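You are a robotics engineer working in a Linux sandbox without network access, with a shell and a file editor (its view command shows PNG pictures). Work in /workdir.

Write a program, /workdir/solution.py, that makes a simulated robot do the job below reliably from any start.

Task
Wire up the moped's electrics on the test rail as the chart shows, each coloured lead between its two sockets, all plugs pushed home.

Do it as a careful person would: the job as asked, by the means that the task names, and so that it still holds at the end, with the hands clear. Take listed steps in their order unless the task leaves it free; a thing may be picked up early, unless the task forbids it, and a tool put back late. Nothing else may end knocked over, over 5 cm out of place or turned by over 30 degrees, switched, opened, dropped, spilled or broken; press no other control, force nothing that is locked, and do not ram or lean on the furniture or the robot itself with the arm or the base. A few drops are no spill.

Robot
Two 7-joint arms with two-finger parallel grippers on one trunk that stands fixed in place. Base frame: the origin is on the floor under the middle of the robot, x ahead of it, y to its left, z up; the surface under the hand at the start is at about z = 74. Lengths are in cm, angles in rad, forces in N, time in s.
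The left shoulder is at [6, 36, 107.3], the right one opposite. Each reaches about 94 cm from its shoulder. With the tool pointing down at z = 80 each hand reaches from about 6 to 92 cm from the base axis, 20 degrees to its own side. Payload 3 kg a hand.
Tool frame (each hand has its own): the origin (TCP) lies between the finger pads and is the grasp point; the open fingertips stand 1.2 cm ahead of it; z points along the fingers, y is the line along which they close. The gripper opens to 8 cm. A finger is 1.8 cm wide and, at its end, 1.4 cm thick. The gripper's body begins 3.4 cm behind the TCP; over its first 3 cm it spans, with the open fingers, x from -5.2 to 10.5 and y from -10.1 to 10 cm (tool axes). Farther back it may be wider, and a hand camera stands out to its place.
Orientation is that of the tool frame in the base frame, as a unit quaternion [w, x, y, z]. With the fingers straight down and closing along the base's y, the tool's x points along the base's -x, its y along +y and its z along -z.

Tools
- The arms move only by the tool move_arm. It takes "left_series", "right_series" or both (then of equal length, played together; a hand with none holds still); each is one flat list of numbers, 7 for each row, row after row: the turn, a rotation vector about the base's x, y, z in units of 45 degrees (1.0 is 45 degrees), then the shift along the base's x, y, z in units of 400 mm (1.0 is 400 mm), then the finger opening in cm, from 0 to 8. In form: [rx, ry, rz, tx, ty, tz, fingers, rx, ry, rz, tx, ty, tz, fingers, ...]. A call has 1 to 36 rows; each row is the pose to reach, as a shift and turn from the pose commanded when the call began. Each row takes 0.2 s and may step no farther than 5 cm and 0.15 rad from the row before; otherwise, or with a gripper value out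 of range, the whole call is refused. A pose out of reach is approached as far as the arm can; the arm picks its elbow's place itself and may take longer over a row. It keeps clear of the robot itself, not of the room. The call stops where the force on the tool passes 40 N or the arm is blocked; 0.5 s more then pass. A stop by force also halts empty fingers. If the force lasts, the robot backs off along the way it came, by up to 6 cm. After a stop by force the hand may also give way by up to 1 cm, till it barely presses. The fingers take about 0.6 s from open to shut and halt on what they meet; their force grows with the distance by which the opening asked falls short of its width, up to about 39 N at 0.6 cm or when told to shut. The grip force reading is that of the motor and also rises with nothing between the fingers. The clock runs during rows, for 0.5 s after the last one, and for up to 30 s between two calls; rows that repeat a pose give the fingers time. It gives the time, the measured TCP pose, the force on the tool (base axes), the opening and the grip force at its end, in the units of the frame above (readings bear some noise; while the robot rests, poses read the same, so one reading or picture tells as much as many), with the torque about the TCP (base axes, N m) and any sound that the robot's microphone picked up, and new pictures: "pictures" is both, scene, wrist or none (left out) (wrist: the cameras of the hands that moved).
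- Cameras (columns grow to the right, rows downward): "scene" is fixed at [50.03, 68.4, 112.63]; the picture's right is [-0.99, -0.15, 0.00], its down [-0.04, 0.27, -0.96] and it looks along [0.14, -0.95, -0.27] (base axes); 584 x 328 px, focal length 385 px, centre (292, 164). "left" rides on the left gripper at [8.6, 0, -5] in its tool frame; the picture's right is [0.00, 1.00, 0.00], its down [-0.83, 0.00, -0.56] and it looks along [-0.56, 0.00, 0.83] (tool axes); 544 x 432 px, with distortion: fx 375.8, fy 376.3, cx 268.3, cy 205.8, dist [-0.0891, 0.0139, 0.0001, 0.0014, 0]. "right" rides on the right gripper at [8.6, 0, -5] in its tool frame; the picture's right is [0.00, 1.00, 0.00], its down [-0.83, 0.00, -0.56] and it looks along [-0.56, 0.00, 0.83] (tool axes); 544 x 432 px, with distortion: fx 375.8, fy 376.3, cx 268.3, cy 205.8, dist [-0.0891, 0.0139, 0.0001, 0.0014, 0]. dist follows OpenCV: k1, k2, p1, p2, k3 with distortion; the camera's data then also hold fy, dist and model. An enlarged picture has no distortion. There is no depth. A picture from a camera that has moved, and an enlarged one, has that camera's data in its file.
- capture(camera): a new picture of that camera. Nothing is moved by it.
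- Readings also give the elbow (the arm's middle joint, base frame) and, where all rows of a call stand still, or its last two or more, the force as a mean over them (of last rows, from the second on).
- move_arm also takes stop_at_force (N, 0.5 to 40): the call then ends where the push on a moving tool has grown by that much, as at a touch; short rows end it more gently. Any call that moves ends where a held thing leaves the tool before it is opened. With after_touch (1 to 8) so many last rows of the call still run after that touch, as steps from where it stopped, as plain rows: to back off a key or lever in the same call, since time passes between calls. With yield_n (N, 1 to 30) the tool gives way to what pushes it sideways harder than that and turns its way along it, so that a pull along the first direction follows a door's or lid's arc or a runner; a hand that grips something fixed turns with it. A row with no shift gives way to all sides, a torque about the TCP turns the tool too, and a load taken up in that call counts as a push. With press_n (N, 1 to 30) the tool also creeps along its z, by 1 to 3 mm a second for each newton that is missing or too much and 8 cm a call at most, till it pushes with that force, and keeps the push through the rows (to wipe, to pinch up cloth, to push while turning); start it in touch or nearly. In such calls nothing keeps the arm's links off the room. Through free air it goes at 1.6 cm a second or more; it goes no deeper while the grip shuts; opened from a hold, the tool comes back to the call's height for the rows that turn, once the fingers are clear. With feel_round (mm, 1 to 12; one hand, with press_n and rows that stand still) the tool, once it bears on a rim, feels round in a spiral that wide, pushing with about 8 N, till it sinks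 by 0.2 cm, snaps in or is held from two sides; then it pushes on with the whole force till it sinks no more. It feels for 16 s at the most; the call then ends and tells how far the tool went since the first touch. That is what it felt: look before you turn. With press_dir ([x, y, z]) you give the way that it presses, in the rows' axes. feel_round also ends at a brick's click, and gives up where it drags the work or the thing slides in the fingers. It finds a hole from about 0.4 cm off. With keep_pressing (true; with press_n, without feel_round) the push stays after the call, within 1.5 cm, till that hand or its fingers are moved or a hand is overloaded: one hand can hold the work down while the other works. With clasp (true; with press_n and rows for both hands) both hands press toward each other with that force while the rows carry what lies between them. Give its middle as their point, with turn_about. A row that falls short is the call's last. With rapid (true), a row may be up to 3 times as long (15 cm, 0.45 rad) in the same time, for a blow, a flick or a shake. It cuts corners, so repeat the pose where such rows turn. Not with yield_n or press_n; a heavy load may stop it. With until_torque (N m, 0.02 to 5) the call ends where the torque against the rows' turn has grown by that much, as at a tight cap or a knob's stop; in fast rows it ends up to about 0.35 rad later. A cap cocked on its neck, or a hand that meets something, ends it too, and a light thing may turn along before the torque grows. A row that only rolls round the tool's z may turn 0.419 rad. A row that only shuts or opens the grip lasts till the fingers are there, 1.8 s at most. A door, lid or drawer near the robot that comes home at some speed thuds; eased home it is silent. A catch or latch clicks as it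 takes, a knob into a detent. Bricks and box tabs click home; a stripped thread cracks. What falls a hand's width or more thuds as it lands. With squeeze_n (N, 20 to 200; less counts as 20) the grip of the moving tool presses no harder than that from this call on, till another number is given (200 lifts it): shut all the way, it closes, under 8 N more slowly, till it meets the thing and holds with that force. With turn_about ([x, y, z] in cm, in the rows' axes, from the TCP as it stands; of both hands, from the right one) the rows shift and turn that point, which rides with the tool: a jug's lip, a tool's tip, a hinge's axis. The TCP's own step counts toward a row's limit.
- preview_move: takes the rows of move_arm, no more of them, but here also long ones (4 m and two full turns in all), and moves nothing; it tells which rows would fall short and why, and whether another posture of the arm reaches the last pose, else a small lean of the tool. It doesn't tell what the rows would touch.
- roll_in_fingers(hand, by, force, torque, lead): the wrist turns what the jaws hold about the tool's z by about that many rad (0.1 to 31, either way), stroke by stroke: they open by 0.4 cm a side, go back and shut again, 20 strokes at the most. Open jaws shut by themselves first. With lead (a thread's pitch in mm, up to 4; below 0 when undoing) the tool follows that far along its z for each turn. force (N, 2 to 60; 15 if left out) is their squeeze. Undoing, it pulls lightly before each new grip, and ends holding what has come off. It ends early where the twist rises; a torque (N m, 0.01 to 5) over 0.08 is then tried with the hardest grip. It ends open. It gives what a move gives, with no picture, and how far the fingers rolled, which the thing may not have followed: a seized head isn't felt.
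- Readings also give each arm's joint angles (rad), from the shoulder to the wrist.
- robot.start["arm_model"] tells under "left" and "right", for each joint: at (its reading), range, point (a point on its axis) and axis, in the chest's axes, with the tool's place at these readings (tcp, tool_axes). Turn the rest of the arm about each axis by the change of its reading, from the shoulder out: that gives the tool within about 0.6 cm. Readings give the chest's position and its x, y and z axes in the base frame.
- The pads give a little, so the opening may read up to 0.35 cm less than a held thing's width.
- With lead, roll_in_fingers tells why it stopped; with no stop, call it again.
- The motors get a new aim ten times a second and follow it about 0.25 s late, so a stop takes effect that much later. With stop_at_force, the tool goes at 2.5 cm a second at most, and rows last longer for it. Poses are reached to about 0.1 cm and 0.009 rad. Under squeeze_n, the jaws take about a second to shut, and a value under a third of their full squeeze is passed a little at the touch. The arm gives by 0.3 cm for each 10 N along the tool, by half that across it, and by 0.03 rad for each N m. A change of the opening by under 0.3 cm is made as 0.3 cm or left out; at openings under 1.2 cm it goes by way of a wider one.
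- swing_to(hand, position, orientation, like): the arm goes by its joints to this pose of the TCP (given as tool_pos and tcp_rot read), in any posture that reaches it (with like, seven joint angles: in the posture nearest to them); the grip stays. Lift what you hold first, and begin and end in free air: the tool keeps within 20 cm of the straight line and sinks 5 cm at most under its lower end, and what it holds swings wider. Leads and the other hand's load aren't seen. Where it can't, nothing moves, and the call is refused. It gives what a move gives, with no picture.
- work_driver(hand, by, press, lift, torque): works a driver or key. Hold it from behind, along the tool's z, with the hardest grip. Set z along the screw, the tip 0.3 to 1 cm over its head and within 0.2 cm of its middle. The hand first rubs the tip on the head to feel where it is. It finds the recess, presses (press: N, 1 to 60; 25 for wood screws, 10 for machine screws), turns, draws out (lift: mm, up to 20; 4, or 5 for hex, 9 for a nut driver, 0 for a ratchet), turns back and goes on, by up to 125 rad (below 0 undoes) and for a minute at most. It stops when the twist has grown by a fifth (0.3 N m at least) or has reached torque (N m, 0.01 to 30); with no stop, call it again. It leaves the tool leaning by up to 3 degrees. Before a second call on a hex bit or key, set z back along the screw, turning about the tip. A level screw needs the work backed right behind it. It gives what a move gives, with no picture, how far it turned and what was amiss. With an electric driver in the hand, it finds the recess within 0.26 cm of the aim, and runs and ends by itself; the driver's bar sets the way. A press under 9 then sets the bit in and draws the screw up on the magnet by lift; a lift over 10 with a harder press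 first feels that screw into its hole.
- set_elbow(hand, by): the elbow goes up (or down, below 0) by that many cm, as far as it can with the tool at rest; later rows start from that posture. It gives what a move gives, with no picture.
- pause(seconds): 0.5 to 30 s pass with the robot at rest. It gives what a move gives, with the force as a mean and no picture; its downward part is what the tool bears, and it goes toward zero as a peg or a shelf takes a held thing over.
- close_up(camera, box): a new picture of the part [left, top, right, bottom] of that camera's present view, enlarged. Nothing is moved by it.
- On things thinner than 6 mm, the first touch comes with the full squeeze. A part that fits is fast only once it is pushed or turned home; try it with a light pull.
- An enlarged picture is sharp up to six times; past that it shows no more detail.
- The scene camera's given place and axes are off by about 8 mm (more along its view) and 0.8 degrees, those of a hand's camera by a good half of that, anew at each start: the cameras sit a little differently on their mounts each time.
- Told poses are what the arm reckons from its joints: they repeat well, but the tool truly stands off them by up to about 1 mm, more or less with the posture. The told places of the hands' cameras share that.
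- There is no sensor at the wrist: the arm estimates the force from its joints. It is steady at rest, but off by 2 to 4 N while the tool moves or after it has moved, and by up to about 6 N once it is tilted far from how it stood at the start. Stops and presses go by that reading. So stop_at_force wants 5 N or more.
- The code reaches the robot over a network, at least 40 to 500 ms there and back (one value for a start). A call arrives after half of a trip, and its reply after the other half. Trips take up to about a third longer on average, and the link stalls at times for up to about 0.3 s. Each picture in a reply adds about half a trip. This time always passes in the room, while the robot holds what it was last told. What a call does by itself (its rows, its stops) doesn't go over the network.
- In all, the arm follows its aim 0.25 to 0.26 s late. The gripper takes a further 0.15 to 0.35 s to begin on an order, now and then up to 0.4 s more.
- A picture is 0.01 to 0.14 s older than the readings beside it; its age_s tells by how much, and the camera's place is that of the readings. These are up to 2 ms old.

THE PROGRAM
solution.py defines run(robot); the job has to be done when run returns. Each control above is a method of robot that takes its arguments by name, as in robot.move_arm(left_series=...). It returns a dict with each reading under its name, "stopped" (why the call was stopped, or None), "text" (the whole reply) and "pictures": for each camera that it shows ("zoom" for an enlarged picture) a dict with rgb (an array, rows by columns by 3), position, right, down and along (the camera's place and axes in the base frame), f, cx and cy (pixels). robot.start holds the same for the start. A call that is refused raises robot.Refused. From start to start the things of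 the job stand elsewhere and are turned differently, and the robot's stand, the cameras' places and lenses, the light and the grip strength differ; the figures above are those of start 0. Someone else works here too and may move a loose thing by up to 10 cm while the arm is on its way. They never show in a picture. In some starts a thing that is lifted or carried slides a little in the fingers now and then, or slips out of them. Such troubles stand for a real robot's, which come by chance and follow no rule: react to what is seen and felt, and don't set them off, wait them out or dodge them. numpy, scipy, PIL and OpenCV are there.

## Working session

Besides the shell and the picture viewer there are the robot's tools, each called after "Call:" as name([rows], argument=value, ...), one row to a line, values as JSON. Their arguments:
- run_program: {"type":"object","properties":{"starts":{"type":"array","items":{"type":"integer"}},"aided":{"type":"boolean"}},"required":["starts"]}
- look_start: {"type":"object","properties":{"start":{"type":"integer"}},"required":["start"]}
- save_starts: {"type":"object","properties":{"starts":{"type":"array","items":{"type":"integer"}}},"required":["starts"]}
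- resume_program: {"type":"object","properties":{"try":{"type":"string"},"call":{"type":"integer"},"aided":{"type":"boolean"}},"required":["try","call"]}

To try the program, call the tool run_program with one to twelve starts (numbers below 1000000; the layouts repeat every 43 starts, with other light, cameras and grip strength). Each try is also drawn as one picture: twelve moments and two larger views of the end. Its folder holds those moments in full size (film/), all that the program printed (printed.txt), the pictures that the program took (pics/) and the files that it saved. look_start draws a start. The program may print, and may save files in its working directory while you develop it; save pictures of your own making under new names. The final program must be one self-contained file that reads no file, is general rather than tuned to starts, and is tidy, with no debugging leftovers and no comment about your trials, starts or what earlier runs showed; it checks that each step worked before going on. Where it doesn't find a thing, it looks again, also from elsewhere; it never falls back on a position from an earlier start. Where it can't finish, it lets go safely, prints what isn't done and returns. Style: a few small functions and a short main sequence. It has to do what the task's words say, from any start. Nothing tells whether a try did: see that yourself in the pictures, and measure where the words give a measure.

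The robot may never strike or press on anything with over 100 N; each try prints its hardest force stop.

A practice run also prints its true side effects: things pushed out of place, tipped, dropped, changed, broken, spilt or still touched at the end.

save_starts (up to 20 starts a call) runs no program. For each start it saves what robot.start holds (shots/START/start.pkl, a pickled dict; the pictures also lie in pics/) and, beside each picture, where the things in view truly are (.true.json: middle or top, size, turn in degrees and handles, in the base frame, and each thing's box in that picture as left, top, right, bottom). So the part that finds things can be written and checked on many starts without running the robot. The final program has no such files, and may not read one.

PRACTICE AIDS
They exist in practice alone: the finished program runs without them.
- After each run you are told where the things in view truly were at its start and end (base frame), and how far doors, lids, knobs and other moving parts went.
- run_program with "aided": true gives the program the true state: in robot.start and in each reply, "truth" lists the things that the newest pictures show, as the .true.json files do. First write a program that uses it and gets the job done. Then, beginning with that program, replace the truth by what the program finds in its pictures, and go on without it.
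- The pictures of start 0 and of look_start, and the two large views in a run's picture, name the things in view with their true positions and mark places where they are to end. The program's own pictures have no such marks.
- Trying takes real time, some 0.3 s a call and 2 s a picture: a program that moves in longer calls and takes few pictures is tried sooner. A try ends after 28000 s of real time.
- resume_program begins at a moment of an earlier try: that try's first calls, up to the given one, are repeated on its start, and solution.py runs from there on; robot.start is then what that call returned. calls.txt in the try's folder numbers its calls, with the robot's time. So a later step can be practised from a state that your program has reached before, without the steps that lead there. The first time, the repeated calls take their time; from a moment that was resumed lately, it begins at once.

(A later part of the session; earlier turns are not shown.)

```bash
cd /workdir && sed -n 1,420p solution.py
```

```text
"""Wires the moped's test rail: five leads, ten plugs, each pushed home into the socket that the chart gives it.

The hands' cameras are first calibrated on the rail's sockets. Then, step by step, the bench is looked over and either
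a plug is put in, or a lead is towed to free ground because it is in the way or its plug cannot be taken cleanly.
"""
from collections import Counter
from contextlib import contextmanager, suppress

import cv2
import numpy as np
from scipy.ndimage import map_coordinates
from scipy.optimize import least_squares
from scipy.spatial.transform import Rotation

# The rail's sockets from left to right, and the wiring chart.
SOCKETS = ["COIL", "SPARK", "POWER", "HORN", "FEED", "BEEP", "DIP", "REAR", "HEAD", "TAIL"]
CHART = {"green": ("BEEP", "HORN"), "white": ("DIP", "HEAD"), "blue": ("SPARK", "COIL"),
         "yellow": ("POWER", "FEED"), "red": ("REAR", "TAIL")}
WIRING = {colour: sorted(SOCKETS.index(name) for name in names) for colour, names in CHART.items()}
COLOURS = {socket: colour for colour, sockets in WIRING.items() for socket in sockets}

# Tints against the bench top: log(red / green), log(blue / green). White is told by its brightness.
TINTS = {"blue": (-0.38, 0.77), "green": (-0.71, -0.45), "red": (1.29, 0.03), "yellow": (0.31, -1.33)}

# The work, in cm.
TABLE_Z = 74.0
SOCKET_Z, SOCKET_PITCH, RING_RADIUS = TABLE_Z + 4.0, 5.2, 0.95
BODY_RADIUS, BODY_HALF, PIN_LENGTH, SLEEVE_LENGTH = 0.64, 1.3, 1.3, 0.8
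LYING_Z = TABLE_Z + BODY_RADIUS
LEAD_LENGTH, LOOP_DEPTH = 40, 21  # from plug to plug; how far out from the rail a plugged-in lead lies

# The hand, in cm in the tool frame.
CAMERA_AT, CAMERA_ALONG = np.array([8.6, 0, -5]), np.array([-0.56, 0, 0.83])
HAND_CORNERS = np.array([[x, side * y, z] for side in (1, -1) for x, y, z in
                         [(-2.2, 10.2, -3.4), (2.2, 10.2, -3.4), (-5.3, 4, -4.5), (10.5, 4.5, -4), (8, 7, -25)]])
FINGER_THICKNESS = 1.4
SHOULDERS = np.array([[6, 36, 107.3], [6, -36, 107.3]])  # base frame
LEAST_REACH, EASY_REACH = 33, 46  # in plan from a shoulder: to a cable, and to a plug
FINGER_ROW, FINGER_BOX = 315, [150, 240, 390, 432]  # where the fingers show in a hand's picture
MIDDLE_BOX = [132, 98, 404, 314]

# How the hand works.
TILT = np.radians(22)  # with a plug: keeps the gripper off the rail, and its camera off the bench
GRIP_Z, GRIP_BACK = TABLE_Z + 1.45, 0.5  # the TCP at a plug: its height, and how far behind the body's middle
PINCH_Z, CARRY_Z, SAFE_Z = TABLE_Z + 1.2, TABLE_Z + 8, TABLE_Z + 18
OPENING, PUSH_FORCE = 2.4, 28
EASY_POSTURE = [0, -0.4, 0, 2.4, 0, 1.1, 0]  # the joint angles of a parked arm, roughly
POSTURE_LEEWAY = [1.1, np.pi, 1.1, np.pi, 1.9, 1.2, np.pi]
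HOME_GAP = 0.09  # at most, between a plug's body and the rail
MOST_STEPS = 80
UP = np.array([0.0, 0.0, 1.0])


class Trouble(Exception):
    """A step did not work out."""


def heading(yaw):
    return np.array([np.cos(yaw), np.sin(yaw), 0.0])


def hand_turn(yaw, tilt):
    """Fingers down, then tipped toward the heading yaw by tilt; the camera is behind them."""
    return Rotation.from_euler("z", yaw) * Rotation.from_euler("y", np.pi - tilt)


def wrap(angle):
    return (angle + np.pi) % (2 * np.pi) - np.pi


def at_height(point, z):
    return np.array([point[0], point[1], z])


def apart(a, b):
    """The distance in plan."""
    return np.linalg.norm((a - b)[..., :2], axis=-1)


def at_most(shift, length):
    return shift * length / max(np.linalg.norm(shift), length)


# ---------------------------------------------------------------- cameras and arms

class View:
    """A picture with its camera; mount is the camera's shift and turn from its told place."""

    def __init__(self, picture, mount=np.zeros(6)):
        self.picture, self.rgb = picture, picture["rgb"]
        axes = np.array([picture["right"], picture["down"], picture["along"]], float).T
        self.eye = np.array(picture["position"], float) + axes @ mount[:3]
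        self.axes = axes @ Rotation.from_rotvec(mount[3:]).as_matrix()
        self.focal = np.array([picture["f"], picture.get("fy", picture["f"])])
        self.centre = np.array([picture["cx"], picture["cy"]]) - 0.5
        self.dist = np.array(picture.get("dist", np.zeros(5)), float)

    def depth(self, points):
        return (np.asarray(points) - self.eye) @ self.axes[:, 2]

    def pixels(self, points):
        local = (np.asarray(points) - self.eye) @ self.axes
        flat = np.clip(local[..., :2] / np.maximum(local[..., 2:], 0.1), -1.3, 1.3)
        x, y = flat[..., 0], flat[..., 1]
        r2, (k1, k2, p1, p2, k3) = x * x + y * y, self.dist
        gain = 1 + r2 * (k1 + r2 * (k2 + r2 * k3))
        bent = np.stack([x * gain + 2 * p1 * x * y + p2 * (r2 + 2 * x * x),
                         y * gain + 2 * p2 * x * y + p1 * (r2 + 2 * y * y)], -1)
        return bent * self.focal + self.centre

    def shows(self, points, margin=0):
        pixels = self.pixels(points)
        return np.all((pixels >= margin) & (pixels <= np.array(self.rgb.shape[1::-1]) - 1 - margin), -1)

    def on_plane(self, pixels, z):
        """The points at height z that are seen at these pixels."""
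        matrix = np.array([[self.focal[0], 0, self.centre[0]], [0, self.focal[1], self.centre[1]], [0, 0, 1]])
        flat = cv2.undistortPoints(np.array(pixels, float).reshape(-1, 1, 2), matrix, self.dist).reshape(-1, 2)
        rays = np.c_[flat, np.ones(len(flat))] @ self.axes.T
        return self.eye + rays * ((z - self.eye[2]) / np.minimum(rays[:, 2:], -1e-3))


class Arm:
    """One arm with its camera. aim and aim_turn are the pose that it was last told."""

    def __init__(self, robot, side):
        self.robot, self.side, self.sign = robot, side, 1 if side == "left" else -1
        self.mount, self.rail, self.opening = np.zeros(6), None, 8.0
        self.read(robot.start)
        self.aim, self.aim_turn = self.position, self.turn

    def read(self, reply):
        w, x, y, z = reply[self.side + "_tcp_rot"]
        self.position, self.turn = np.array(reply[self.side + "_tool_pos"]), Rotation.from_quat([x, y, z, w])
        self.force, self.width = np.array(reply[self.side + "_force"]), reply[self.side + "_grip_width"]
        self.stopped, self.snapped = reply["stopped"], "snap" in reply["text"]
        self.strain = np.max(np.abs(np.subtract(reply[self.side + "_joint angles"], EASY_POSTURE)) / POSTURE_LEEWAY)

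    def series(self, poses, step=None):
        """The rows of move_arm through these poses (position, turn); without step, one long row for each."""
        rows, here, facing = [], self.aim, self.aim_turn
        for position, turn in poses:
            twist = (turn * facing.inv()).as_rotvec()
            count = int(max(np.linalg.norm(position - here) / step, np.linalg.norm(twist) / 0.14)) + 1 if step else 1
            for part in np.arange(1, count + 1) / count:
                turned = Rotation.from_rotvec(twist * part) * facing * self.aim_turn.inv()
                shift = here + (position - here) * part - self.aim
                rows += [*(turned.as_rotvec() / (np.pi / 4)), *(shift / 40), self.opening]
            here, facing = position, turn
        return [float(value) for value in rows]

    def reaches(self, poses):
        reply = self.robot.preview_move(**{self.side + "_series": self.series(poses)})
        return "fall short" not in reply["text"]

    def move(self, position=None, turn=None, opening=None, step=4.0, **options):
        """Goes straight to the pose; tells whether it got there without a stop."""
        pose = (self.aim if position is None else np.array(position, float), self.aim_turn if turn is None else turn)
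        self.opening = self.opening if opening is None else opening
        while True:
            rows = self.series([pose], step)
            self.read(self.robot.move_arm(**{self.side + "_series": rows[:7 * 36]}, **options))
            last = np.array(rows[:7 * 36][-7:])
            if self.stopped:
                self.aim, self.aim_turn = self.position, self.turn
                return False
            self.aim = self.aim + 40 * last[3:6]
            self.aim_turn = Rotation.from_rotvec(last[:3] * np.pi / 4) * self.aim_turn
            if len(rows) <= 7 * 36:
                return True

    def travel(self, position, turn=None, opening=None, step=4.0, slack=1.5, **options):
        """A move that has to arrive, to within slack."""
        arrived = self.move(position, turn, opening, step, **options)
        miss, twist = self.position - self.aim, (self.turn * self.aim_turn.inv()).as_rotvec()
        self.aim = self.aim + miss * (0.4 if np.linalg.norm(miss) < 0.2 else 1)
        self.aim_turn = Rotation.from_rotvec(twist * (0.4 if np.linalg.norm(twist) < 0.012 else 1)) * self.aim_turn
        if not arrived or max(np.linalg.norm(miss), 10 * np.linalg.norm(twist)) > slack:
            raise Trouble(f"the {self.side} hand did not get to its place ({self.stopped or 'it fell short'})")

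    def swing(self, position, turn):
        """Goes to the pose by the joints, and so into an easy posture."""
        with suppress(self.robot.Refused):
            self.read(self.robot.swing_to(hand=self.side, position=position.tolist(), like=EASY_POSTURE,
                                          orientation=np.roll(turn.as_quat(), 1).tolist()))
            self.aim, self.aim_turn = self.position, self.turn

    def press(self):
        """Pushes toward the rail firmly, then takes most of the push off; tells whether something snapped in.

        The arm sags and swerves under this load, so it aims a little upward and toward its own shoulder's side.
        """
        way = self.rail.inward + 0.22 * UP + (self.sign * SHOULDERS[0, 1] - self.position[1]) / 180 * self.rail.leftward
        way, rows = way / np.linalg.norm(way), self.series([(self.aim, self.aim_turn)] * 10)
        self.read(self.robot.move_arm(**{self.side + "_series": rows}, press_n=PUSH_FORCE, press_dir=way.tolist()))
        self.aim, self.aim_turn, snapped = self.position, self.turn, self.snapped
        if not self.stopped:
            self.move(self.aim - 0.6 * way)
        return snapped

    def look(self, box=None):
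        """Lets the arm settle, then takes a picture; with a box, an enlarged one."""
        self.read(self.robot.pause(seconds=0.5))
        if box is None:
            return View(self.robot.capture(camera=self.side)["pictures"][self.side], self.mount)
        return View(self.robot.close_up(camera=self.side, box=box)["pictures"]["zoom"], self.mount)

    def look_at(self, point, distance, yaw, tilt, box=None):
        """Takes a picture with the point in its middle."""
        turn = hand_turn(yaw, tilt)
        self.travel(point - turn.apply(CAMERA_AT + distance * CAMERA_ALONG), turn, OPENING, slack=20)
        return self.look(box)

    def let_go(self):
        """Opens and rises gently. If a cable holds the hand, it gives way to the pull and opens wider to shed it."""
        for opening in (4.5, 6.0, 8.0, 4.5, 1.5):
            if self.position[2] > SAFE_Z - 1:
                return
            low = self.aim
            self.move(opening=opening)
            if not self.move(at_height(low, SAFE_Z), stop_at_force=12):
                self.move((low + self.aim) / 2 + at_most(0.5 * at_height(self.force, 0), 5), stop_at_force=12)

    def shed(self):
        """Lowers a lead that hangs on a finger to the bench, and rolls the hand both ways so that it slides off."""
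        turn = hand_turn(self.rail.yaw, 0)
        self.travel(self.rail.place(27, 5 * self.sign, self.position[2]), turn)
        self.travel(at_height(self.aim, TABLE_Z + 12), opening=8.0, step=2)
        for roll in np.radians([70, -70, 0]):
            self.move(turn=Rotation.from_rotvec(roll * self.rail.inward) * turn, stop_at_force=15)

    def park(self):
        """Goes aside, and there untwists the arm if its joints have wandered."""
        place, turn = np.array([46.0, 46.0 * self.sign, 108.0]), hand_turn(0, 0)
        if np.linalg.norm(self.position - place) > 1:
            if self.position[2] < SAFE_Z - 1:
                self.travel(at_height(self.aim, SAFE_Z), slack=np.inf)
            self.travel(place, turn, slack=np.inf)
        if self.strain > 0.45 or np.linalg.norm(self.position - place) > 1:
            self.swing(place, turn)


def arm_for(arms, poses):
    """The nearer arm that reaches the poses, or None; the other one is parked."""
    y = np.mean([position[1] for position, _ in (poses[0], poses[-1])])
    near, far = sorted(arms, key=lambda arm: -arm.sign * y)
    for arm, other in [(near, far), (far, near)]:
        other.park()
        if arm.strain > 1:
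            arm.swing(arm.aim, arm.aim_turn)
        if arm.reaches(poses):
            return arm
    return None


# ---------------------------------------------------------------- the rail

class Rail:
    """The row of sockets: its middle, and the heading in which plugs go in."""

    def __init__(self, middle, yaw):
        self.middle, self.yaw = np.array(middle, float), yaw
        self.inward, self.leftward = heading(yaw), heading(yaw + np.pi / 2)
        self.sockets = self.middle + np.outer(4.5 - np.arange(10), self.leftward) * SOCKET_PITCH

    def place(self, out, left, z):
        """The point so far out from the face and so far left of the middle, at height z."""
        return (self.middle - out * self.inward + left * self.leftward) * [1, 1, 0] + z * UP

    def out(self, points):
        return (self.middle - points) @ self.inward

    def left(self, points):
        return (points - self.middle) @ self.leftward


def find_rings(view):
    """The middles (pixels) of the light rings round free sockets."""
    grey = cv2.GaussianBlur(view.rgb.astype(np.float32).mean(2), (0, 0), 0.7)
    grey = cv2.resize(grey, None, fx=2, fy=2, interpolation=cv2.INTER_CUBIC)
    found = []
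    for level in np.geomspace(25, 200, 14):
        outlines, family = cv2.findContours((grey > level).astype(np.uint8), cv2.RETR_CCOMP, cv2.CHAIN_APPROX_NONE)
        for outline, (_, _, child, parent) in zip(outlines, family[0] if outlines else []):
            if parent >= 0 or child < 0 or not 40 < len(outline) < 900:
                continue
            centre, size, angle = cv2.fitEllipse(outline)
            c, s = np.cos(np.radians(angle)), np.sin(np.radians(angle))
            to_unit = np.array([[c, -s], [s, c]]) * 2 / np.maximum(size, 1)
            rim = np.linalg.norm((outline[:, 0] - centre) @ to_unit, axis=1)
            holes = [outlines[k][:, 0] for k in np.flatnonzero(family[0][:, 3] == family[0][child, 3])]
            hole = np.linalg.norm((max(holes, key=len) - centre) @ to_unit, axis=1)
            pixel = (np.array(centre) - 0.5) / 2
            width = max(size) / 4 * view.depth(view.on_plane(pixel, SOCKET_Z)[0]) / view.focal[0]
            if rim.std() < 0.012 + 0.6 / min(size) and hole.max() < 0.62 and hole.std() < 0.09 \
                    and 0.75 < width / RING_RADIUS < 1.4:
                found.append(pixel)
    rings = []
    for pixel in found:
        same = [other for other in found if np.hypot(*(other - pixel)) < 2.5]
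        if len(same) > 1 and all(np.hypot(*(ring - pixel)) > 5 for ring in rings):
            rings.append(np.median(same, axis=0))
    return np.array(rings).reshape(-1, 2)


def rail_through(points):
    """The rail whose sockets best match these points, or None unless both end sockets are among them."""
    best, most = None, 6
    for first in points:
        for last in points:
            span = first - last
            if span[1] > 0 and abs(np.linalg.norm(span) / (9 * SOCKET_PITCH) - 1) < 0.05:
                row = first - np.outer(np.arange(10) / 9, span)
                count = np.sum(np.linalg.norm(row[:, None] - points, axis=2).min(1) < 0.7)
                if count > most:
                    best, most = Rail((first + last) / 2, np.arctan2(-span[0], span[1])), count
    return best


def match_rings(views, rail, within):
    """The rings seen within so many cm of just one socket, as (view, sockets, pixels) for each view with several."""
    seen = []
    for view in views:
        rings = find_rings(view)
        rays = (view.on_plane(rings, SOCKET_Z) if len(rings) else np.zeros((0, 3)))[:, None] - view.eye
        near = np.linalg.norm(np.cross(rays, rail.sockets - view.eye), axis=2) < within * np.linalg.norm(rays, axis=2)
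        sure = near.sum(1) == 1
        if sure.sum() > 1:
            seen.append((view, near[sure].argmax(1), rings[sure]))
    return seen


def calibrate(seen, rail):
    """Fits the rail and the camera's mount to these matched rings; in each view, the arm may stand a little off."""

    def unpacked(x):
        return Rail(at_height(x, SOCKET_Z), x[2]), x[3:9], x[9:].reshape(-1, 3)

    def misses(x):
        fitted, mount, offsets = unpacked(x)
        rings = [(View(view.picture, mount).pixels(fitted.sockets[ks] + offset) - pixels).ravel() / 0.2
                 for (view, ks, pixels), offset in zip(seen, offsets)]
        return np.concatenate(rings + [mount[:3] / 0.45, mount[3:] / 0.008, offsets.ravel() / 0.04])

    guess = np.r_[rail.middle[:2], rail.yaw, np.zeros(6 + 3 * len(seen))]
    return unpacked(least_squares(misses, guess, loss="soft_l1", f_scale=3, x_scale="jac").x)[:2]


def find_rail(arm):
    """Looks for the row of sockets, from one place after another."""
    points = np.zeros((0, 3))
    for x, y, z in [(76, 0, 48), (76, 15, 38), (76, -15, 38), (70, 0, 55), (84, 0, 50)]:
        view = arm.look_at(np.array([x, y, SOCKET_Z]), z, 0, np.radians(20))
        for part in [view, arm.look([0, 100, 290, 330]), arm.look([254, 100, 544, 330])]:
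            rings = find_rings(part)
            points = np.r_[points, part.on_plane(rings, SOCKET_Z)] if len(rings) else points
            rail = rail_through(points)
            if rail is not None:
                return rail
    raise Trouble("the rail's sockets were not found")


def survey(arm, rail):
    """Views this arm's half of the rail from several sides, and calibrates its camera till the rings match closely."""
    stations, views = [(0, 30, 0, 20), (4, 24, -35, 20), (8, 27, 0, -5), (14, 24, 35, 20), (14, 20, 0, 25)], []
    for farther in (0, 4, -3):
        views += [arm.look_at(rail.place(0, left * arm.sign, SOCKET_Z), distance + farther,
                              rail.yaw + np.radians(yaw) * arm.sign, np.radians(tilt))
                  for left, distance, yaw, tilt in stations]
        arm.rail, arm.mount = rail, np.zeros(6)
        for within in (2.4, 0.7, 0.2):
            seen = match_rings([View(view.picture, arm.mount) for view in views], arm.rail, within)
            arm.rail, arm.mount = calibrate(seen, arm.rail)
        if len(seen) >= len(stations) and sum(len(sockets) for _, sockets, _ in seen) >= 4 * len(stations):
            return
    raise Trouble(f"the {arm.side} camera does not show the sockets well enough")


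# ---------------------------------------------------------------- plugs in pictures

class Plug:
    """A lying plug: the middle of its body, the way that its pin points, and how well it matches its picture."""

    def __init__(self, colour, centre, yaw):
        self.colour, self.centre, self.yaw, self.match = colour, np.array(centre), yaw, 0.0
        self.axis, self.side = heading(yaw), heading(yaw + np.pi / 2)

    def at(self, along):
        return self.centre + along * self.axis

    def circle(self, along, radius):
        angles = np.linspace(0, 2 * np.pi, 24, endpoint=False)[:, None]
        return self.at(along) + radius * (np.cos(angles) * self.side + np.sin(angles) * UP)

    def outside(self, view, pixels, rear, front):
        """How many pixels these lie outside the outline of the part between two circles (along, radius)."""
        corners = view.pixels(np.r_[self.circle(*rear), self.circle(*front)])
        hull = corners[cv2.convexHull(corners.astype(np.float32), returnPoints=False)[:, 0]]
        edges = np.roll(hull, -1, 0) - hull
        normals = np.c_[edges[:, 1], -edges[:, 0]] / np.linalg.norm(edges, axis=1, keepdims=True)
        return (pixels @ normals.T - (hull * normals).sum(1)).max(1)


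def colour_shares(view, rail):
    """For each lead's colour, a picture of how much of each pixel has it (0 to 1)."""
    out, left = np.mgrid[1:45:0.5, -35:35:0.5].reshape(2, -1, 1)
    points = rail.place(out, left, TABLE_Z)
    columns, rows = view.pixels(points[view.shows(points)]).round().astype(int).T
    bench = np.median(view.rgb[rows, columns], axis=0).astype(np.float32) + 3
    ratio = (cv2.GaussianBlur(view.rgb.astype(np.float32), (0, 0), 0.8) + 3) / bench
    tint = np.log(ratio[..., ::2] / ratio[..., 1:2])
    shares = {}
    for colour, (a, b) in TINTS.items():
        along = (tint[..., 0] * a + tint[..., 1] * b) / (a * a + b * b)
        across = np.abs(tint[..., 0] * b - tint[..., 1] * a) / (a * a + b * b)
        shares[colour] = np.clip((along - 0.15) / 0.7, 0, 1) * (across < 0.55 * along)
    light = ratio.min(2)
    around = cv2.medianBlur(np.clip(light[::4, ::4] * 80, 0, 255).astype(np.uint8), 31) / 80
    around = np.maximum(cv2.resize(around, light.shape[::-1]), 0.6)
    shares["white"] = np.clip((light / around - 1.15) / 0.6, 0, 1) * (np.linalg.norm(tint - 0.08, axis=2) < 0.3)
```

View /workdir/tmp/endsheet.png

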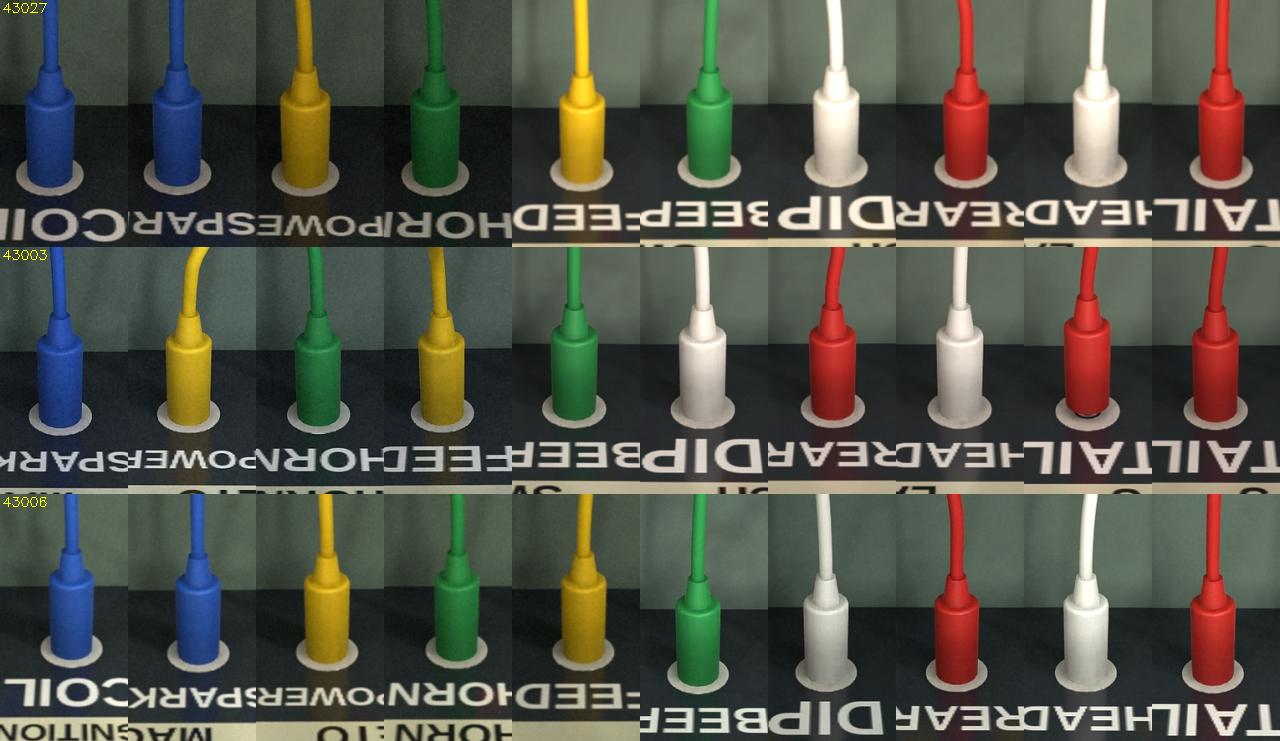

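```bash
cd /workdir && sed -n 420,760p solution.py
```

```text
    shares["white"] = np.clip((light / around - 1.15) / 0.6, 0, 1) * (np.linalg.norm(tint - 0.08, axis=2) < 0.3)
    return {colour: share.astype(np.float32) for colour, share in shares.items()}


def hangs_on_hand(view, rail):
    """Whether a lead dangles from the fingers: so near the camera, its cable shows as thick as a plug on the bench."""
    shares = colour_shares(view, rail).values()
    thick = [cv2.erode((share > 0.25).astype(np.uint8), np.ones((7, 7))) for share in shares]
    return max(mask[FINGER_ROW - 115:FINGER_ROW - 25, 170:370].any(1).mean() for mask in thick) > 0.7


def fit_lying_plug(view, shares, guess):
    """Fits the outline of a plug that lies on the bench to its colour in a picture."""
    scale = view.focal[0] / view.depth(guess.centre)
    stride = int(scale / 14) + 1
    pixels = np.mgrid[:view.rgb.shape[1]:stride, :view.rgb.shape[0]:stride].reshape(2, -1).T
    pixels = pixels[np.abs(pixels - view.pixels(guess.centre)).max(1) < 4 * scale]
    pixels = pixels[guess.outside(view, pixels, (-2.4, 1.15), (2.0, 1.15)) < 0]
    there = {colour: share[pixels[:, 1], pixels[:, 0]] for colour, share in shares.items()}
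    seen = there.pop(guess.colour)
    uncovered = np.max(list(there.values()), 0) < np.maximum(seen, 0.25)
    pixels, seen = pixels[uncovered], seen[uncovered]
    parts = [((-BODY_HALF, BODY_RADIUS), (BODY_HALF, BODY_RADIUS)),
             ((-BODY_HALF - SLEEVE_LENGTH, 0.28), (-BODY_HALF, 0.38)), ((-3.2, 0.19), (-BODY_HALF, 0.19))]

    def posed(x):
        return Plug(guess.colour, at_height(guess.centre[:2] + x[:2], LYING_Z), wrap(guess.yaw + x[2]))

    def drawn(plug):
        outside = np.min([plug.outside(view, pixels, *part) for part in parts], 0)
        return 0.5 - 0.5 * np.tanh(outside / (0.7 + 0.02 * scale))

    if len(seen) < 50:
        return posed(np.zeros(3))
    plug = posed(least_squares(lambda x: drawn(posed(x)) - seen, np.zeros(3),
                               x_scale=0.2, xtol=1e-3, ftol=1e-3, max_nfev=20).x)
    plug.match = 1 - np.abs(drawn(plug) - seen).sum() / max(drawn(plug).sum(), 1)
    return plug


def find_circle(view, rail, centres, radius, degrees, colour_weight=0):
    """Of these centres, the one whose circle, facing out from the rail, is best outlined on black at these angles."""
    smooth = cv2.GaussianBlur(view.rgb.astype(np.float32), (0, 0), 1.5)
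    light = np.log(smooth.max(2) + colour_weight * np.ptp(smooth, axis=2) + 5)
    spokes = np.outer(np.cos(np.radians(degrees)), rail.leftward) + np.outer(np.sin(np.radians(degrees)), UP)
    inner, outer = [map_coordinates(light, view.pixels(centres[:, None] + r * spokes).T[::-1], order=1, mode="nearest")
                    for r in (radius - 0.04, radius + 0.04)]
    scores = np.tanh((inner - outer) / 0.4).mean(0)
    return centres[scores.argmax()], scores.max()


def find_hole(view, rail, socket, degrees):
    """Where this picture shows the socket, by the edge of its ring."""
    shifts = np.mgrid[-0.4:0.41:0.02, -0.4:0.41:0.02].reshape(2, -1).T @ [rail.leftward, UP]
    hole, score = find_circle(view, rail, rail.sockets[socket] + shifts, RING_RADIUS, degrees)
    return hole if score > 0.8 else rail.sockets[socket]


def find_gap(view, rail, colour, socket):
    """How far the plug in this socket stands out from home, by its shoulder; None if no such plug is there."""
    hole, outs = find_hole(view, rail, socket, np.arange(-10, 191, 10)), np.arange(1.2, 4.6, 0.02)
    flanks = hole - outs[:, None, None] * rail.inward + np.outer([0.5, -0.5], rail.leftward) - 0.3 * UP
    share = map_coordinates(colour_shares(view, rail)[colour], view.pixels(flanks).T[::-1], order=1).mean(0)
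    if share[outs < 2 * BODY_HALF].mean() < 0.2:
        return None
    return outs[np.cumsum(share - 0.5 * share[outs < 2 * BODY_HALF].mean()).argmax()] - 2 * BODY_HALF


def find_rear(view, rail, expected):
    """The middle of a held plug's rear rim, which faces the camera, and how well it shows."""
    ray = (expected - view.eye) / np.linalg.norm(expected - view.eye)
    shifts = np.mgrid[-0.8:0.81:0.1, -0.36:0.37:0.02, -0.7:0.71:0.02].reshape(3, -1).T @ [ray, rail.leftward, UP]
    return find_circle(view, rail, expected + shifts, BODY_RADIUS, np.r_[-60:21:10, 160:241:10], colour_weight=2)


def find_front(view, rail, rear):
    """The middle of a held plug's front rim, whose top shows beyond the rear one."""
    pitches = np.radians(np.arange(-7, 25, 0.25))[:, None]
    fronts = rear + 2 * BODY_HALF * (np.cos(pitches) * rail.inward + np.sin(pitches) * UP)
    fronts = fronts[view.pixels(fronts + BODY_RADIUS * UP)[:, 1] > view.pixels(rear + BODY_RADIUS * UP)[1] + 7]
    front, score = find_circle(view, rail, fronts, BODY_RADIUS, np.arange(50, 131, 10))
    return front if score > 0.6 else rear + 2 * BODY_HALF * rail.inward


# ---------------------------------------------------------------- the leads on the bench

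CELL = 0.15


def grown(mask, by):
    size = 2 * round(by / CELL) + 1
    return cv2.dilate(mask.astype(np.uint8), cv2.getStructuringElement(cv2.MORPH_ELLIPSE, (size, size))) > 0


def pieces(mask):
    return cv2.connectedComponents(mask.astype(np.uint8))[0] - 1


def without_specks(mask):
    _, labels, stats, _ = cv2.connectedComponentsWithStats(mask.astype(np.uint8))
    return mask & (stats[:, cv2.CC_STAT_AREA] * CELL ** 2 > 1.1)[labels]


class Bench:
    """A plan of the leads in front of the rail; each cell is taken from the picture that sees it most from above."""

    def __init__(self, views, rail, filled):
        self.views, self.rail, self.filled = views, rail, filled
        self.shares = [colour_shares(view, rail) for view in views]
        self.out, self.left = np.mgrid[47.5:0.3:-CELL, -42:42:CELL]
        self.points = rail.place(self.out[..., None], self.left[..., None], TABLE_Z + 0.4)
        pixels = [view.pixels(self.points).astype(np.float32) for view in views]
        slants = np.array([np.where(view.shows(self.points, 8) & (at[..., 1] < FINGER_ROW),
                                    apart(self.points, view.eye), np.inf) for view, at in zip(views, pixels)])
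        self.source = slants.argmin(0)
        self.plans = {colour: np.choose(self.source, [cv2.remap(shares[colour], at, None, cv2.INTER_LINEAR)
                                                      for shares, at in zip(self.shares, pixels)])
                      * np.isfinite(slants.min(0)) for colour in WIRING}
        self.masks = {colour: without_specks(plan > 0.25) for colour, plan in self.plans.items()}

    def cells(self, points):
        rows = np.round((self.out[0, 0] - self.rail.out(points)) / CELL).astype(int)
        columns = np.round((self.rail.left(points) - self.left[0, 0]) / CELL).astype(int)
        return np.clip(rows, 0, self.out.shape[0] - 1), np.clip(columns, 0, self.out.shape[1] - 1)

    def free_sockets(self, colour):
        return [socket for socket in WIRING[colour] if socket not in self.filled]

    def anchors(self, colour):
        """The places of the sockets in which the lead is plugged."""
        return [self.rail.sockets[socket] for socket in WIRING[colour] if socket in self.filled]

    def shows_plug(self, socket):
        """Whether a plug of the right colour shows in this socket."""
        body = self.rail.sockets[socket] - np.outer([1.2, 1.7, 2.2], self.rail.inward) + 0.3 * UP
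        source = self.source[self.cells(body[-1])]
        pixels = self.views[source].pixels(body).T[::-1]
        return map_coordinates(self.shares[source][COLOURS[socket]], pixels, order=1).min() > 0.25

    def others(self, colour):
        """Where the other leads are. Near the rail those in sockets hang above the bench, so they get a margin."""
        return np.any([mask | grown(mask, 0.8) & (self.out < 17) & (len(self.free_sockets(other)) < 2)
                       for other, mask in self.masks.items() if other != colour], 0)

    def guesses(self, colour):
        """Rough poses of whatever has a plug's shape."""
        x, y = np.mgrid[-24:25, -24:25] * CELL
        yaws, scores = np.radians(np.arange(-180, 180, 12)), []
        for yaw in yaws:
            along, across = x * np.cos(yaw) + y * np.sin(yaw), np.abs(y * np.cos(yaw) - x * np.sin(yaw))
            areas = [(0.8, (np.abs(along) < 1.2) & (across < 0.55)),
                     (0.2, (np.abs(along + 2.3) < 0.5) & (across < 0.2)),
                     (-0.5, (np.abs(along) < 1.2) & (np.abs(across - 1.15) < 0.2)),
                     (-0.3, (np.abs(along - 2.4) < 0.4) & (across < 0.5))]
            kernel = sum(weight * area / area.sum() for weight, area in areas)
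            scores.append(cv2.filter2D(self.plans[colour], -1, kernel, borderType=cv2.BORDER_CONSTANT))
        best, way = np.max(scores, 0), np.argmax(scores, 0)
        for anchor in self.anchors(colour):
            best[apart(self.points, anchor) < 2.8] = 0
        while best.max() > 0.4:
            cell = np.unravel_index(best.argmax(), best.shape)
            yield Plug(colour, at_height(self.points[cell], LYING_Z), self.rail.yaw + yaws[way[cell]])
            best[apart(self.points, self.points[cell]) < 1.3] = 0

    def plugs(self, colour):
        """The lead's loose plugs, from left to right."""
        fits, kept = [], []
        for _, guess in zip(range(4), self.guesses(colour)):
            source = self.source[self.cells(guess.centre)]
            fits += [fit_lying_plug(self.views[source], self.shares[source], Plug(colour, guess.centre, yaw))
                     for yaw in (guess.yaw, guess.yaw + np.pi)]
        for plug in sorted(fits, key=lambda plug: -plug.match):
            if plug.match > 0.5 and all(apart(plug.centre, other.centre) > 1.2 for other in kept):
                kept.append(plug)
        return sorted(kept[:len(self.free_sockets(colour))], key=lambda plug: -self.rail.left(plug.centre))

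    def clash(self, colour, others, point, yaw, opening, length):
        """The areas of other leads, and of its own under the fingers, where the open fingers come down at a point."""
        half_width = opening / 2 + FINGER_THICKNESS + 0.2
        along, across = np.mgrid[-length / 2:length / 2:0.1, -half_width:half_width:0.1].reshape(2, -1, 1)
        cells = self.cells(point + along * heading(yaw) + across * heading(yaw + np.pi / 2))
        own = self.masks[colour][cells] & (np.abs(across[:, 0]) > opening / 2 + 0.1)
        return np.sum(others[cells]) * 0.1 ** 2, np.sum(own & ~others[cells]) * 0.1 ** 2

    def in_lane(self, colour, other):
        """Whether the lead lies where the other one will hang when it is plugged in."""
        high, low = self.rail.left(self.rail.sockets[WIRING[other]])
        lane = (self.out < LOOP_DEPTH + 1.5) & (self.left > low - 2) & (self.left < high + 2)
        return np.sum(self.masks[colour] & lane) * CELL ** 2 > 0.6

    def lies_on(self, colour, other):
        """Whether the lead crosses over the other one, which then shows in pieces."""
        under = self.masks[other]
        return pieces(under | grown(self.masks[colour] & grown(under, 0.8), 0.6) & grown(under, 0.8)) < pieces(under)

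    def is_trapped(self, colour, other):
        """Whether the lead lies under the other one's loop, or would slide under it on the way to its own sockets."""
        mask = self.masks[colour]
        own, loop = [self.rail.left(self.rail.sockets[WIRING[lead]]).mean() for lead in (colour, other)]
        short = not np.any(mask & (self.out > LOOP_DEPTH))
        beyond = np.sum(mask & ((self.left - loop) * (own - loop) < 0)) > 0.5 * mask.sum()
        return short and beyond or self.in_lane(colour, other) and self.lies_on(other, colour)

    def hems_in(self, colour, other):
        """Whether the lead crosses the other one and reaches farther out, so that the other would drag it along."""
        mask, inner = self.masks[colour], self.masks[other]
        return np.any(grown(mask, 0.45) & inner) and self.out[mask].max() > self.out[inner].max()

    def trace(self, colour, start):
        """The length of cable from this point to each cell of the lead."""
        mask = self.masks[colour]
        way = (grown(mask, 0.3) | grown(mask, 1.2) & self.others(colour)).astype(np.uint8)
        lengths, reached = np.full(mask.shape, np.inf), (apart(self.points, start) < 0.8).astype(np.uint8)
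        for count in range(int(LEAD_LENGTH / CELL)):
            shape = cv2.MORPH_CROSS if count % 2 else cv2.MORPH_RECT
            reached = cv2.dilate(reached, cv2.getStructuringElement(shape, (3, 3))) & way
            lengths[(reached > 0) & mask & np.isinf(lengths)] = 0.8 + count * CELL
        return lengths

    def cable_at(self, colour, point):
        """The middle and the heading of the stretch of cable round this point, or None if it is no plain stretch."""
        cable = self.points[self.masks[colour]]
        near = cable[apart(cable, point) < 1.4]
        if len(near) < 12:
            return None
        spreads, axes = np.linalg.eigh(np.cov(near[:, :2].T))
        if spreads[0] > 0.27 ** 2 or spreads[1] < 0.6 ** 2:
            return None
        return near.mean(0), wrap(2 * (np.arctan2(axes[1, 1], axes[0, 1]) - self.rail.yaw)) / 2 + self.rail.yaw

    def far_end(self, colour):
        """The end of the lead that lies farthest along it from the rail, for when no plug can be made out."""
        points = self.points[self.masks[colour]]
        if not len(points):
            raise Trouble(f"the {colour} lead was not seen")
        anchors = self.anchors(colour)
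        start = points[(apart(points, anchors[0]) if anchors else self.rail.out(points)).argmin()]
        return points[np.nan_to_num(self.trace(colour, start)[self.masks[colour]], posinf=0).argmax()]

    def spots(self, colour, trail):
        """The places within easy reach to which the point of a lead that is trail cm from its end can be drawn."""
        spots = self.points[(self.out < 43.5) & (self.out > 12) & (np.abs(self.left) < 30)][::47]
        spots = spots[apart(spots[:, None], SHOULDERS).min(1) > LEAST_REACH]
        for anchor in self.anchors(colour):
            strain = apart(spots, anchor) - (LEAD_LENGTH - 10 - trail)
            spots = spots[strain <= max(strain.min(), 0)]
        return spots

    def curls(self, colour, point, spots):
        """For each spot, whether the way there crosses the lead's own plugged-in half, which would curl it up."""
        crossed = np.zeros(len(spots), bool)
        for anchor in self.anchors(colour):
            half = grown(self.trace(colour, anchor - 2 * self.rail.inward) < LOOP_DEPTH - 6, 0.75)
            crossed |= half[self.cells(np.linspace(point, spots, 25))].any(0)
        return crossed

    def free_spot(self, colour, point, ends, trail):
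        """Where to put this point of a lead, trail cm along it from these ends, so that they come to lie in the open.

        A short end rides along stiffly. A long one swings in behind the hand, and twists if it is pushed back.
        """
        spots, ends, limp = self.spots(colour, trail), np.array(ends)[:, None], np.clip((trail - 7) / 3, 0, 1)
        way = apart(spots, point)
        swung = limp * np.minimum(way / 40, 1)[:, None]
        behind = (ends - spots) * (trail / np.maximum(apart(ends, spots), trail + 0.1))[..., None]
        landed = spots + swung * behind + (1 - swung) * (ends - point)
        staying = self.others(colour) | self.masks[colour] & (trail < LEAD_LENGTH / 3)
        crowd = cv2.GaussianBlur(staying.astype(np.float32), (0, 0), 2.5 / CELL)

        def crowd_between(first, last):
            return crowd[self.cells(np.linspace(first, last, 15))].mean(0)

        out_enough = LOOP_DEPTH + 7 if len(self.free_sockets(colour)) == 2 else 17
        aside = self.rail.left(landed) - self.rail.left(self.rail.sockets[WIRING[colour]]).mean()
        pushed_back = np.maximum(apart(ends, point) - apart(ends, spots), 0)
        cramped = np.maximum(EASY_REACH - apart(landed[..., None, :], SHOULDERS).min(2), 0)
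        costs = 150 * crowd[self.cells(landed)] + 100 * crowd_between(landed, spots) + 0.15 * np.abs(aside) \
            + 2 * limp * pushed_back + 0.7 * cramped - 1.4 * np.minimum(self.rail.out(landed), out_enough)
        costs = costs.max(0) + (0.15 + 8 * crowd_between(point, spots)) * way + 12 * self.curls(colour, point, spots)
        return spots[np.argmin(costs + 1000 * (way < 0.6 * trail))]


def look_over(arms, filled, attempt):
    """Maps the bench, each hand its own half, from places that differ a little from one attempt to the next."""
    rail, shift, views = arms[0].rail, 2.5 * np.sin(2.2 * attempt), []
    for arm, other in sorted([arms, arms[::-1]], key=lambda pair: pair[0].sign * pair[0].position[1]):
        if arm.strain > 1:
            arm.park()
        for out in (11, 26):
            views.append(arm.look_at(rail.place(out, 15 * arm.sign + shift, TABLE_Z), 43, rail.yaw, np.radians(-18)))
            if hangs_on_hand(views[-1], rail):
                other.park()
                arm.shed()
                raise Trouble(f"a lead hung on the {arm.side} hand")
    return Bench(views, rail, filled)


# ---------------------------------------------------------------- taking, towing and plugging in

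def yaw_with_room(rail, point, yaw, tilt, leeway):
    """The heading nearest to yaw at which a hand at this point clears the rail and the plugs in it, or None."""
    for change in np.radians(np.arange(0, leeway + 1, 3)):
        trial = yaw - change * np.sign(wrap(yaw - rail.yaw))
        corners = point + hand_turn(trial, tilt).apply(HAND_CORNERS)
        if np.all(rail.out(corners) > np.where(corners[:, 2] < SOCKET_Z + 0.4, 3.6, 0.7)):
            return trial
    return None


def plan_grip(bench, plug, bold):
    """The hand's heading and opening for this plug, or None. A bold grip may push the plug's own cable aside."""
    point = at_height(plug.at(-GRIP_BACK), GRIP_Z)
    yaw = yaw_with_room(bench.rail, point, plug.yaw, TILT, 21)
    if yaw is None:
        return None
    opening = OPENING + 2 * abs(np.sin(plug.yaw - yaw))
    foreign, own = bench.clash(plug.colour, bench.others(plug.colour), point, yaw, opening, 3.4)
    return (yaw, opening) if foreign + (0 if bold else own) < 0.05 else None


def plan_pinch(bench, colour, end, wanted, tried):
    """The freest untried place on the cable about wanted cm from this end: point, that length, heading, opening."""
    lengths, others, places = bench.trace(colour, end), bench.others(colour), []
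    usable = (lengths > 3.5) & (lengths < wanted + 14) & (np.abs(bench.left) < 38)
    for point, length in zip(bench.points[usable][::5], lengths[usable][::5]):
        stretch = bench.cable_at(colour, point)
        yaw = stretch and yaw_with_room(bench.rail, at_height(stretch[0], PINCH_Z), stretch[1], 0, 36)
        if yaw is not None:
            point = at_height(stretch[0], PINCH_Z)
            for opening, finger_length, cost in [(OPENING, 3.4, 0), (1.4 + 2 * abs(np.sin(yaw - stretch[1])), 2.3, 2)]:
                cost += 50 * sum(bench.clash(colour, others, point, yaw, opening, finger_length))
                cost += abs(length - wanted) + 15 * sum(apart(point, earlier) < 2 for earlier in tried)
                places.append((cost, point, length, yaw, opening))
    if not places:
        raise Trouble(f"no place to take the {colour} lead by")
    return min(places, key=lambda place: place[0])[1:]


def close_on(arm, point, turn, least, most, above=UP):
    """Comes down to the point and shuts the fingers on something of a width between least and most."""
    arm.travel(point + 4 * above, turn)
```

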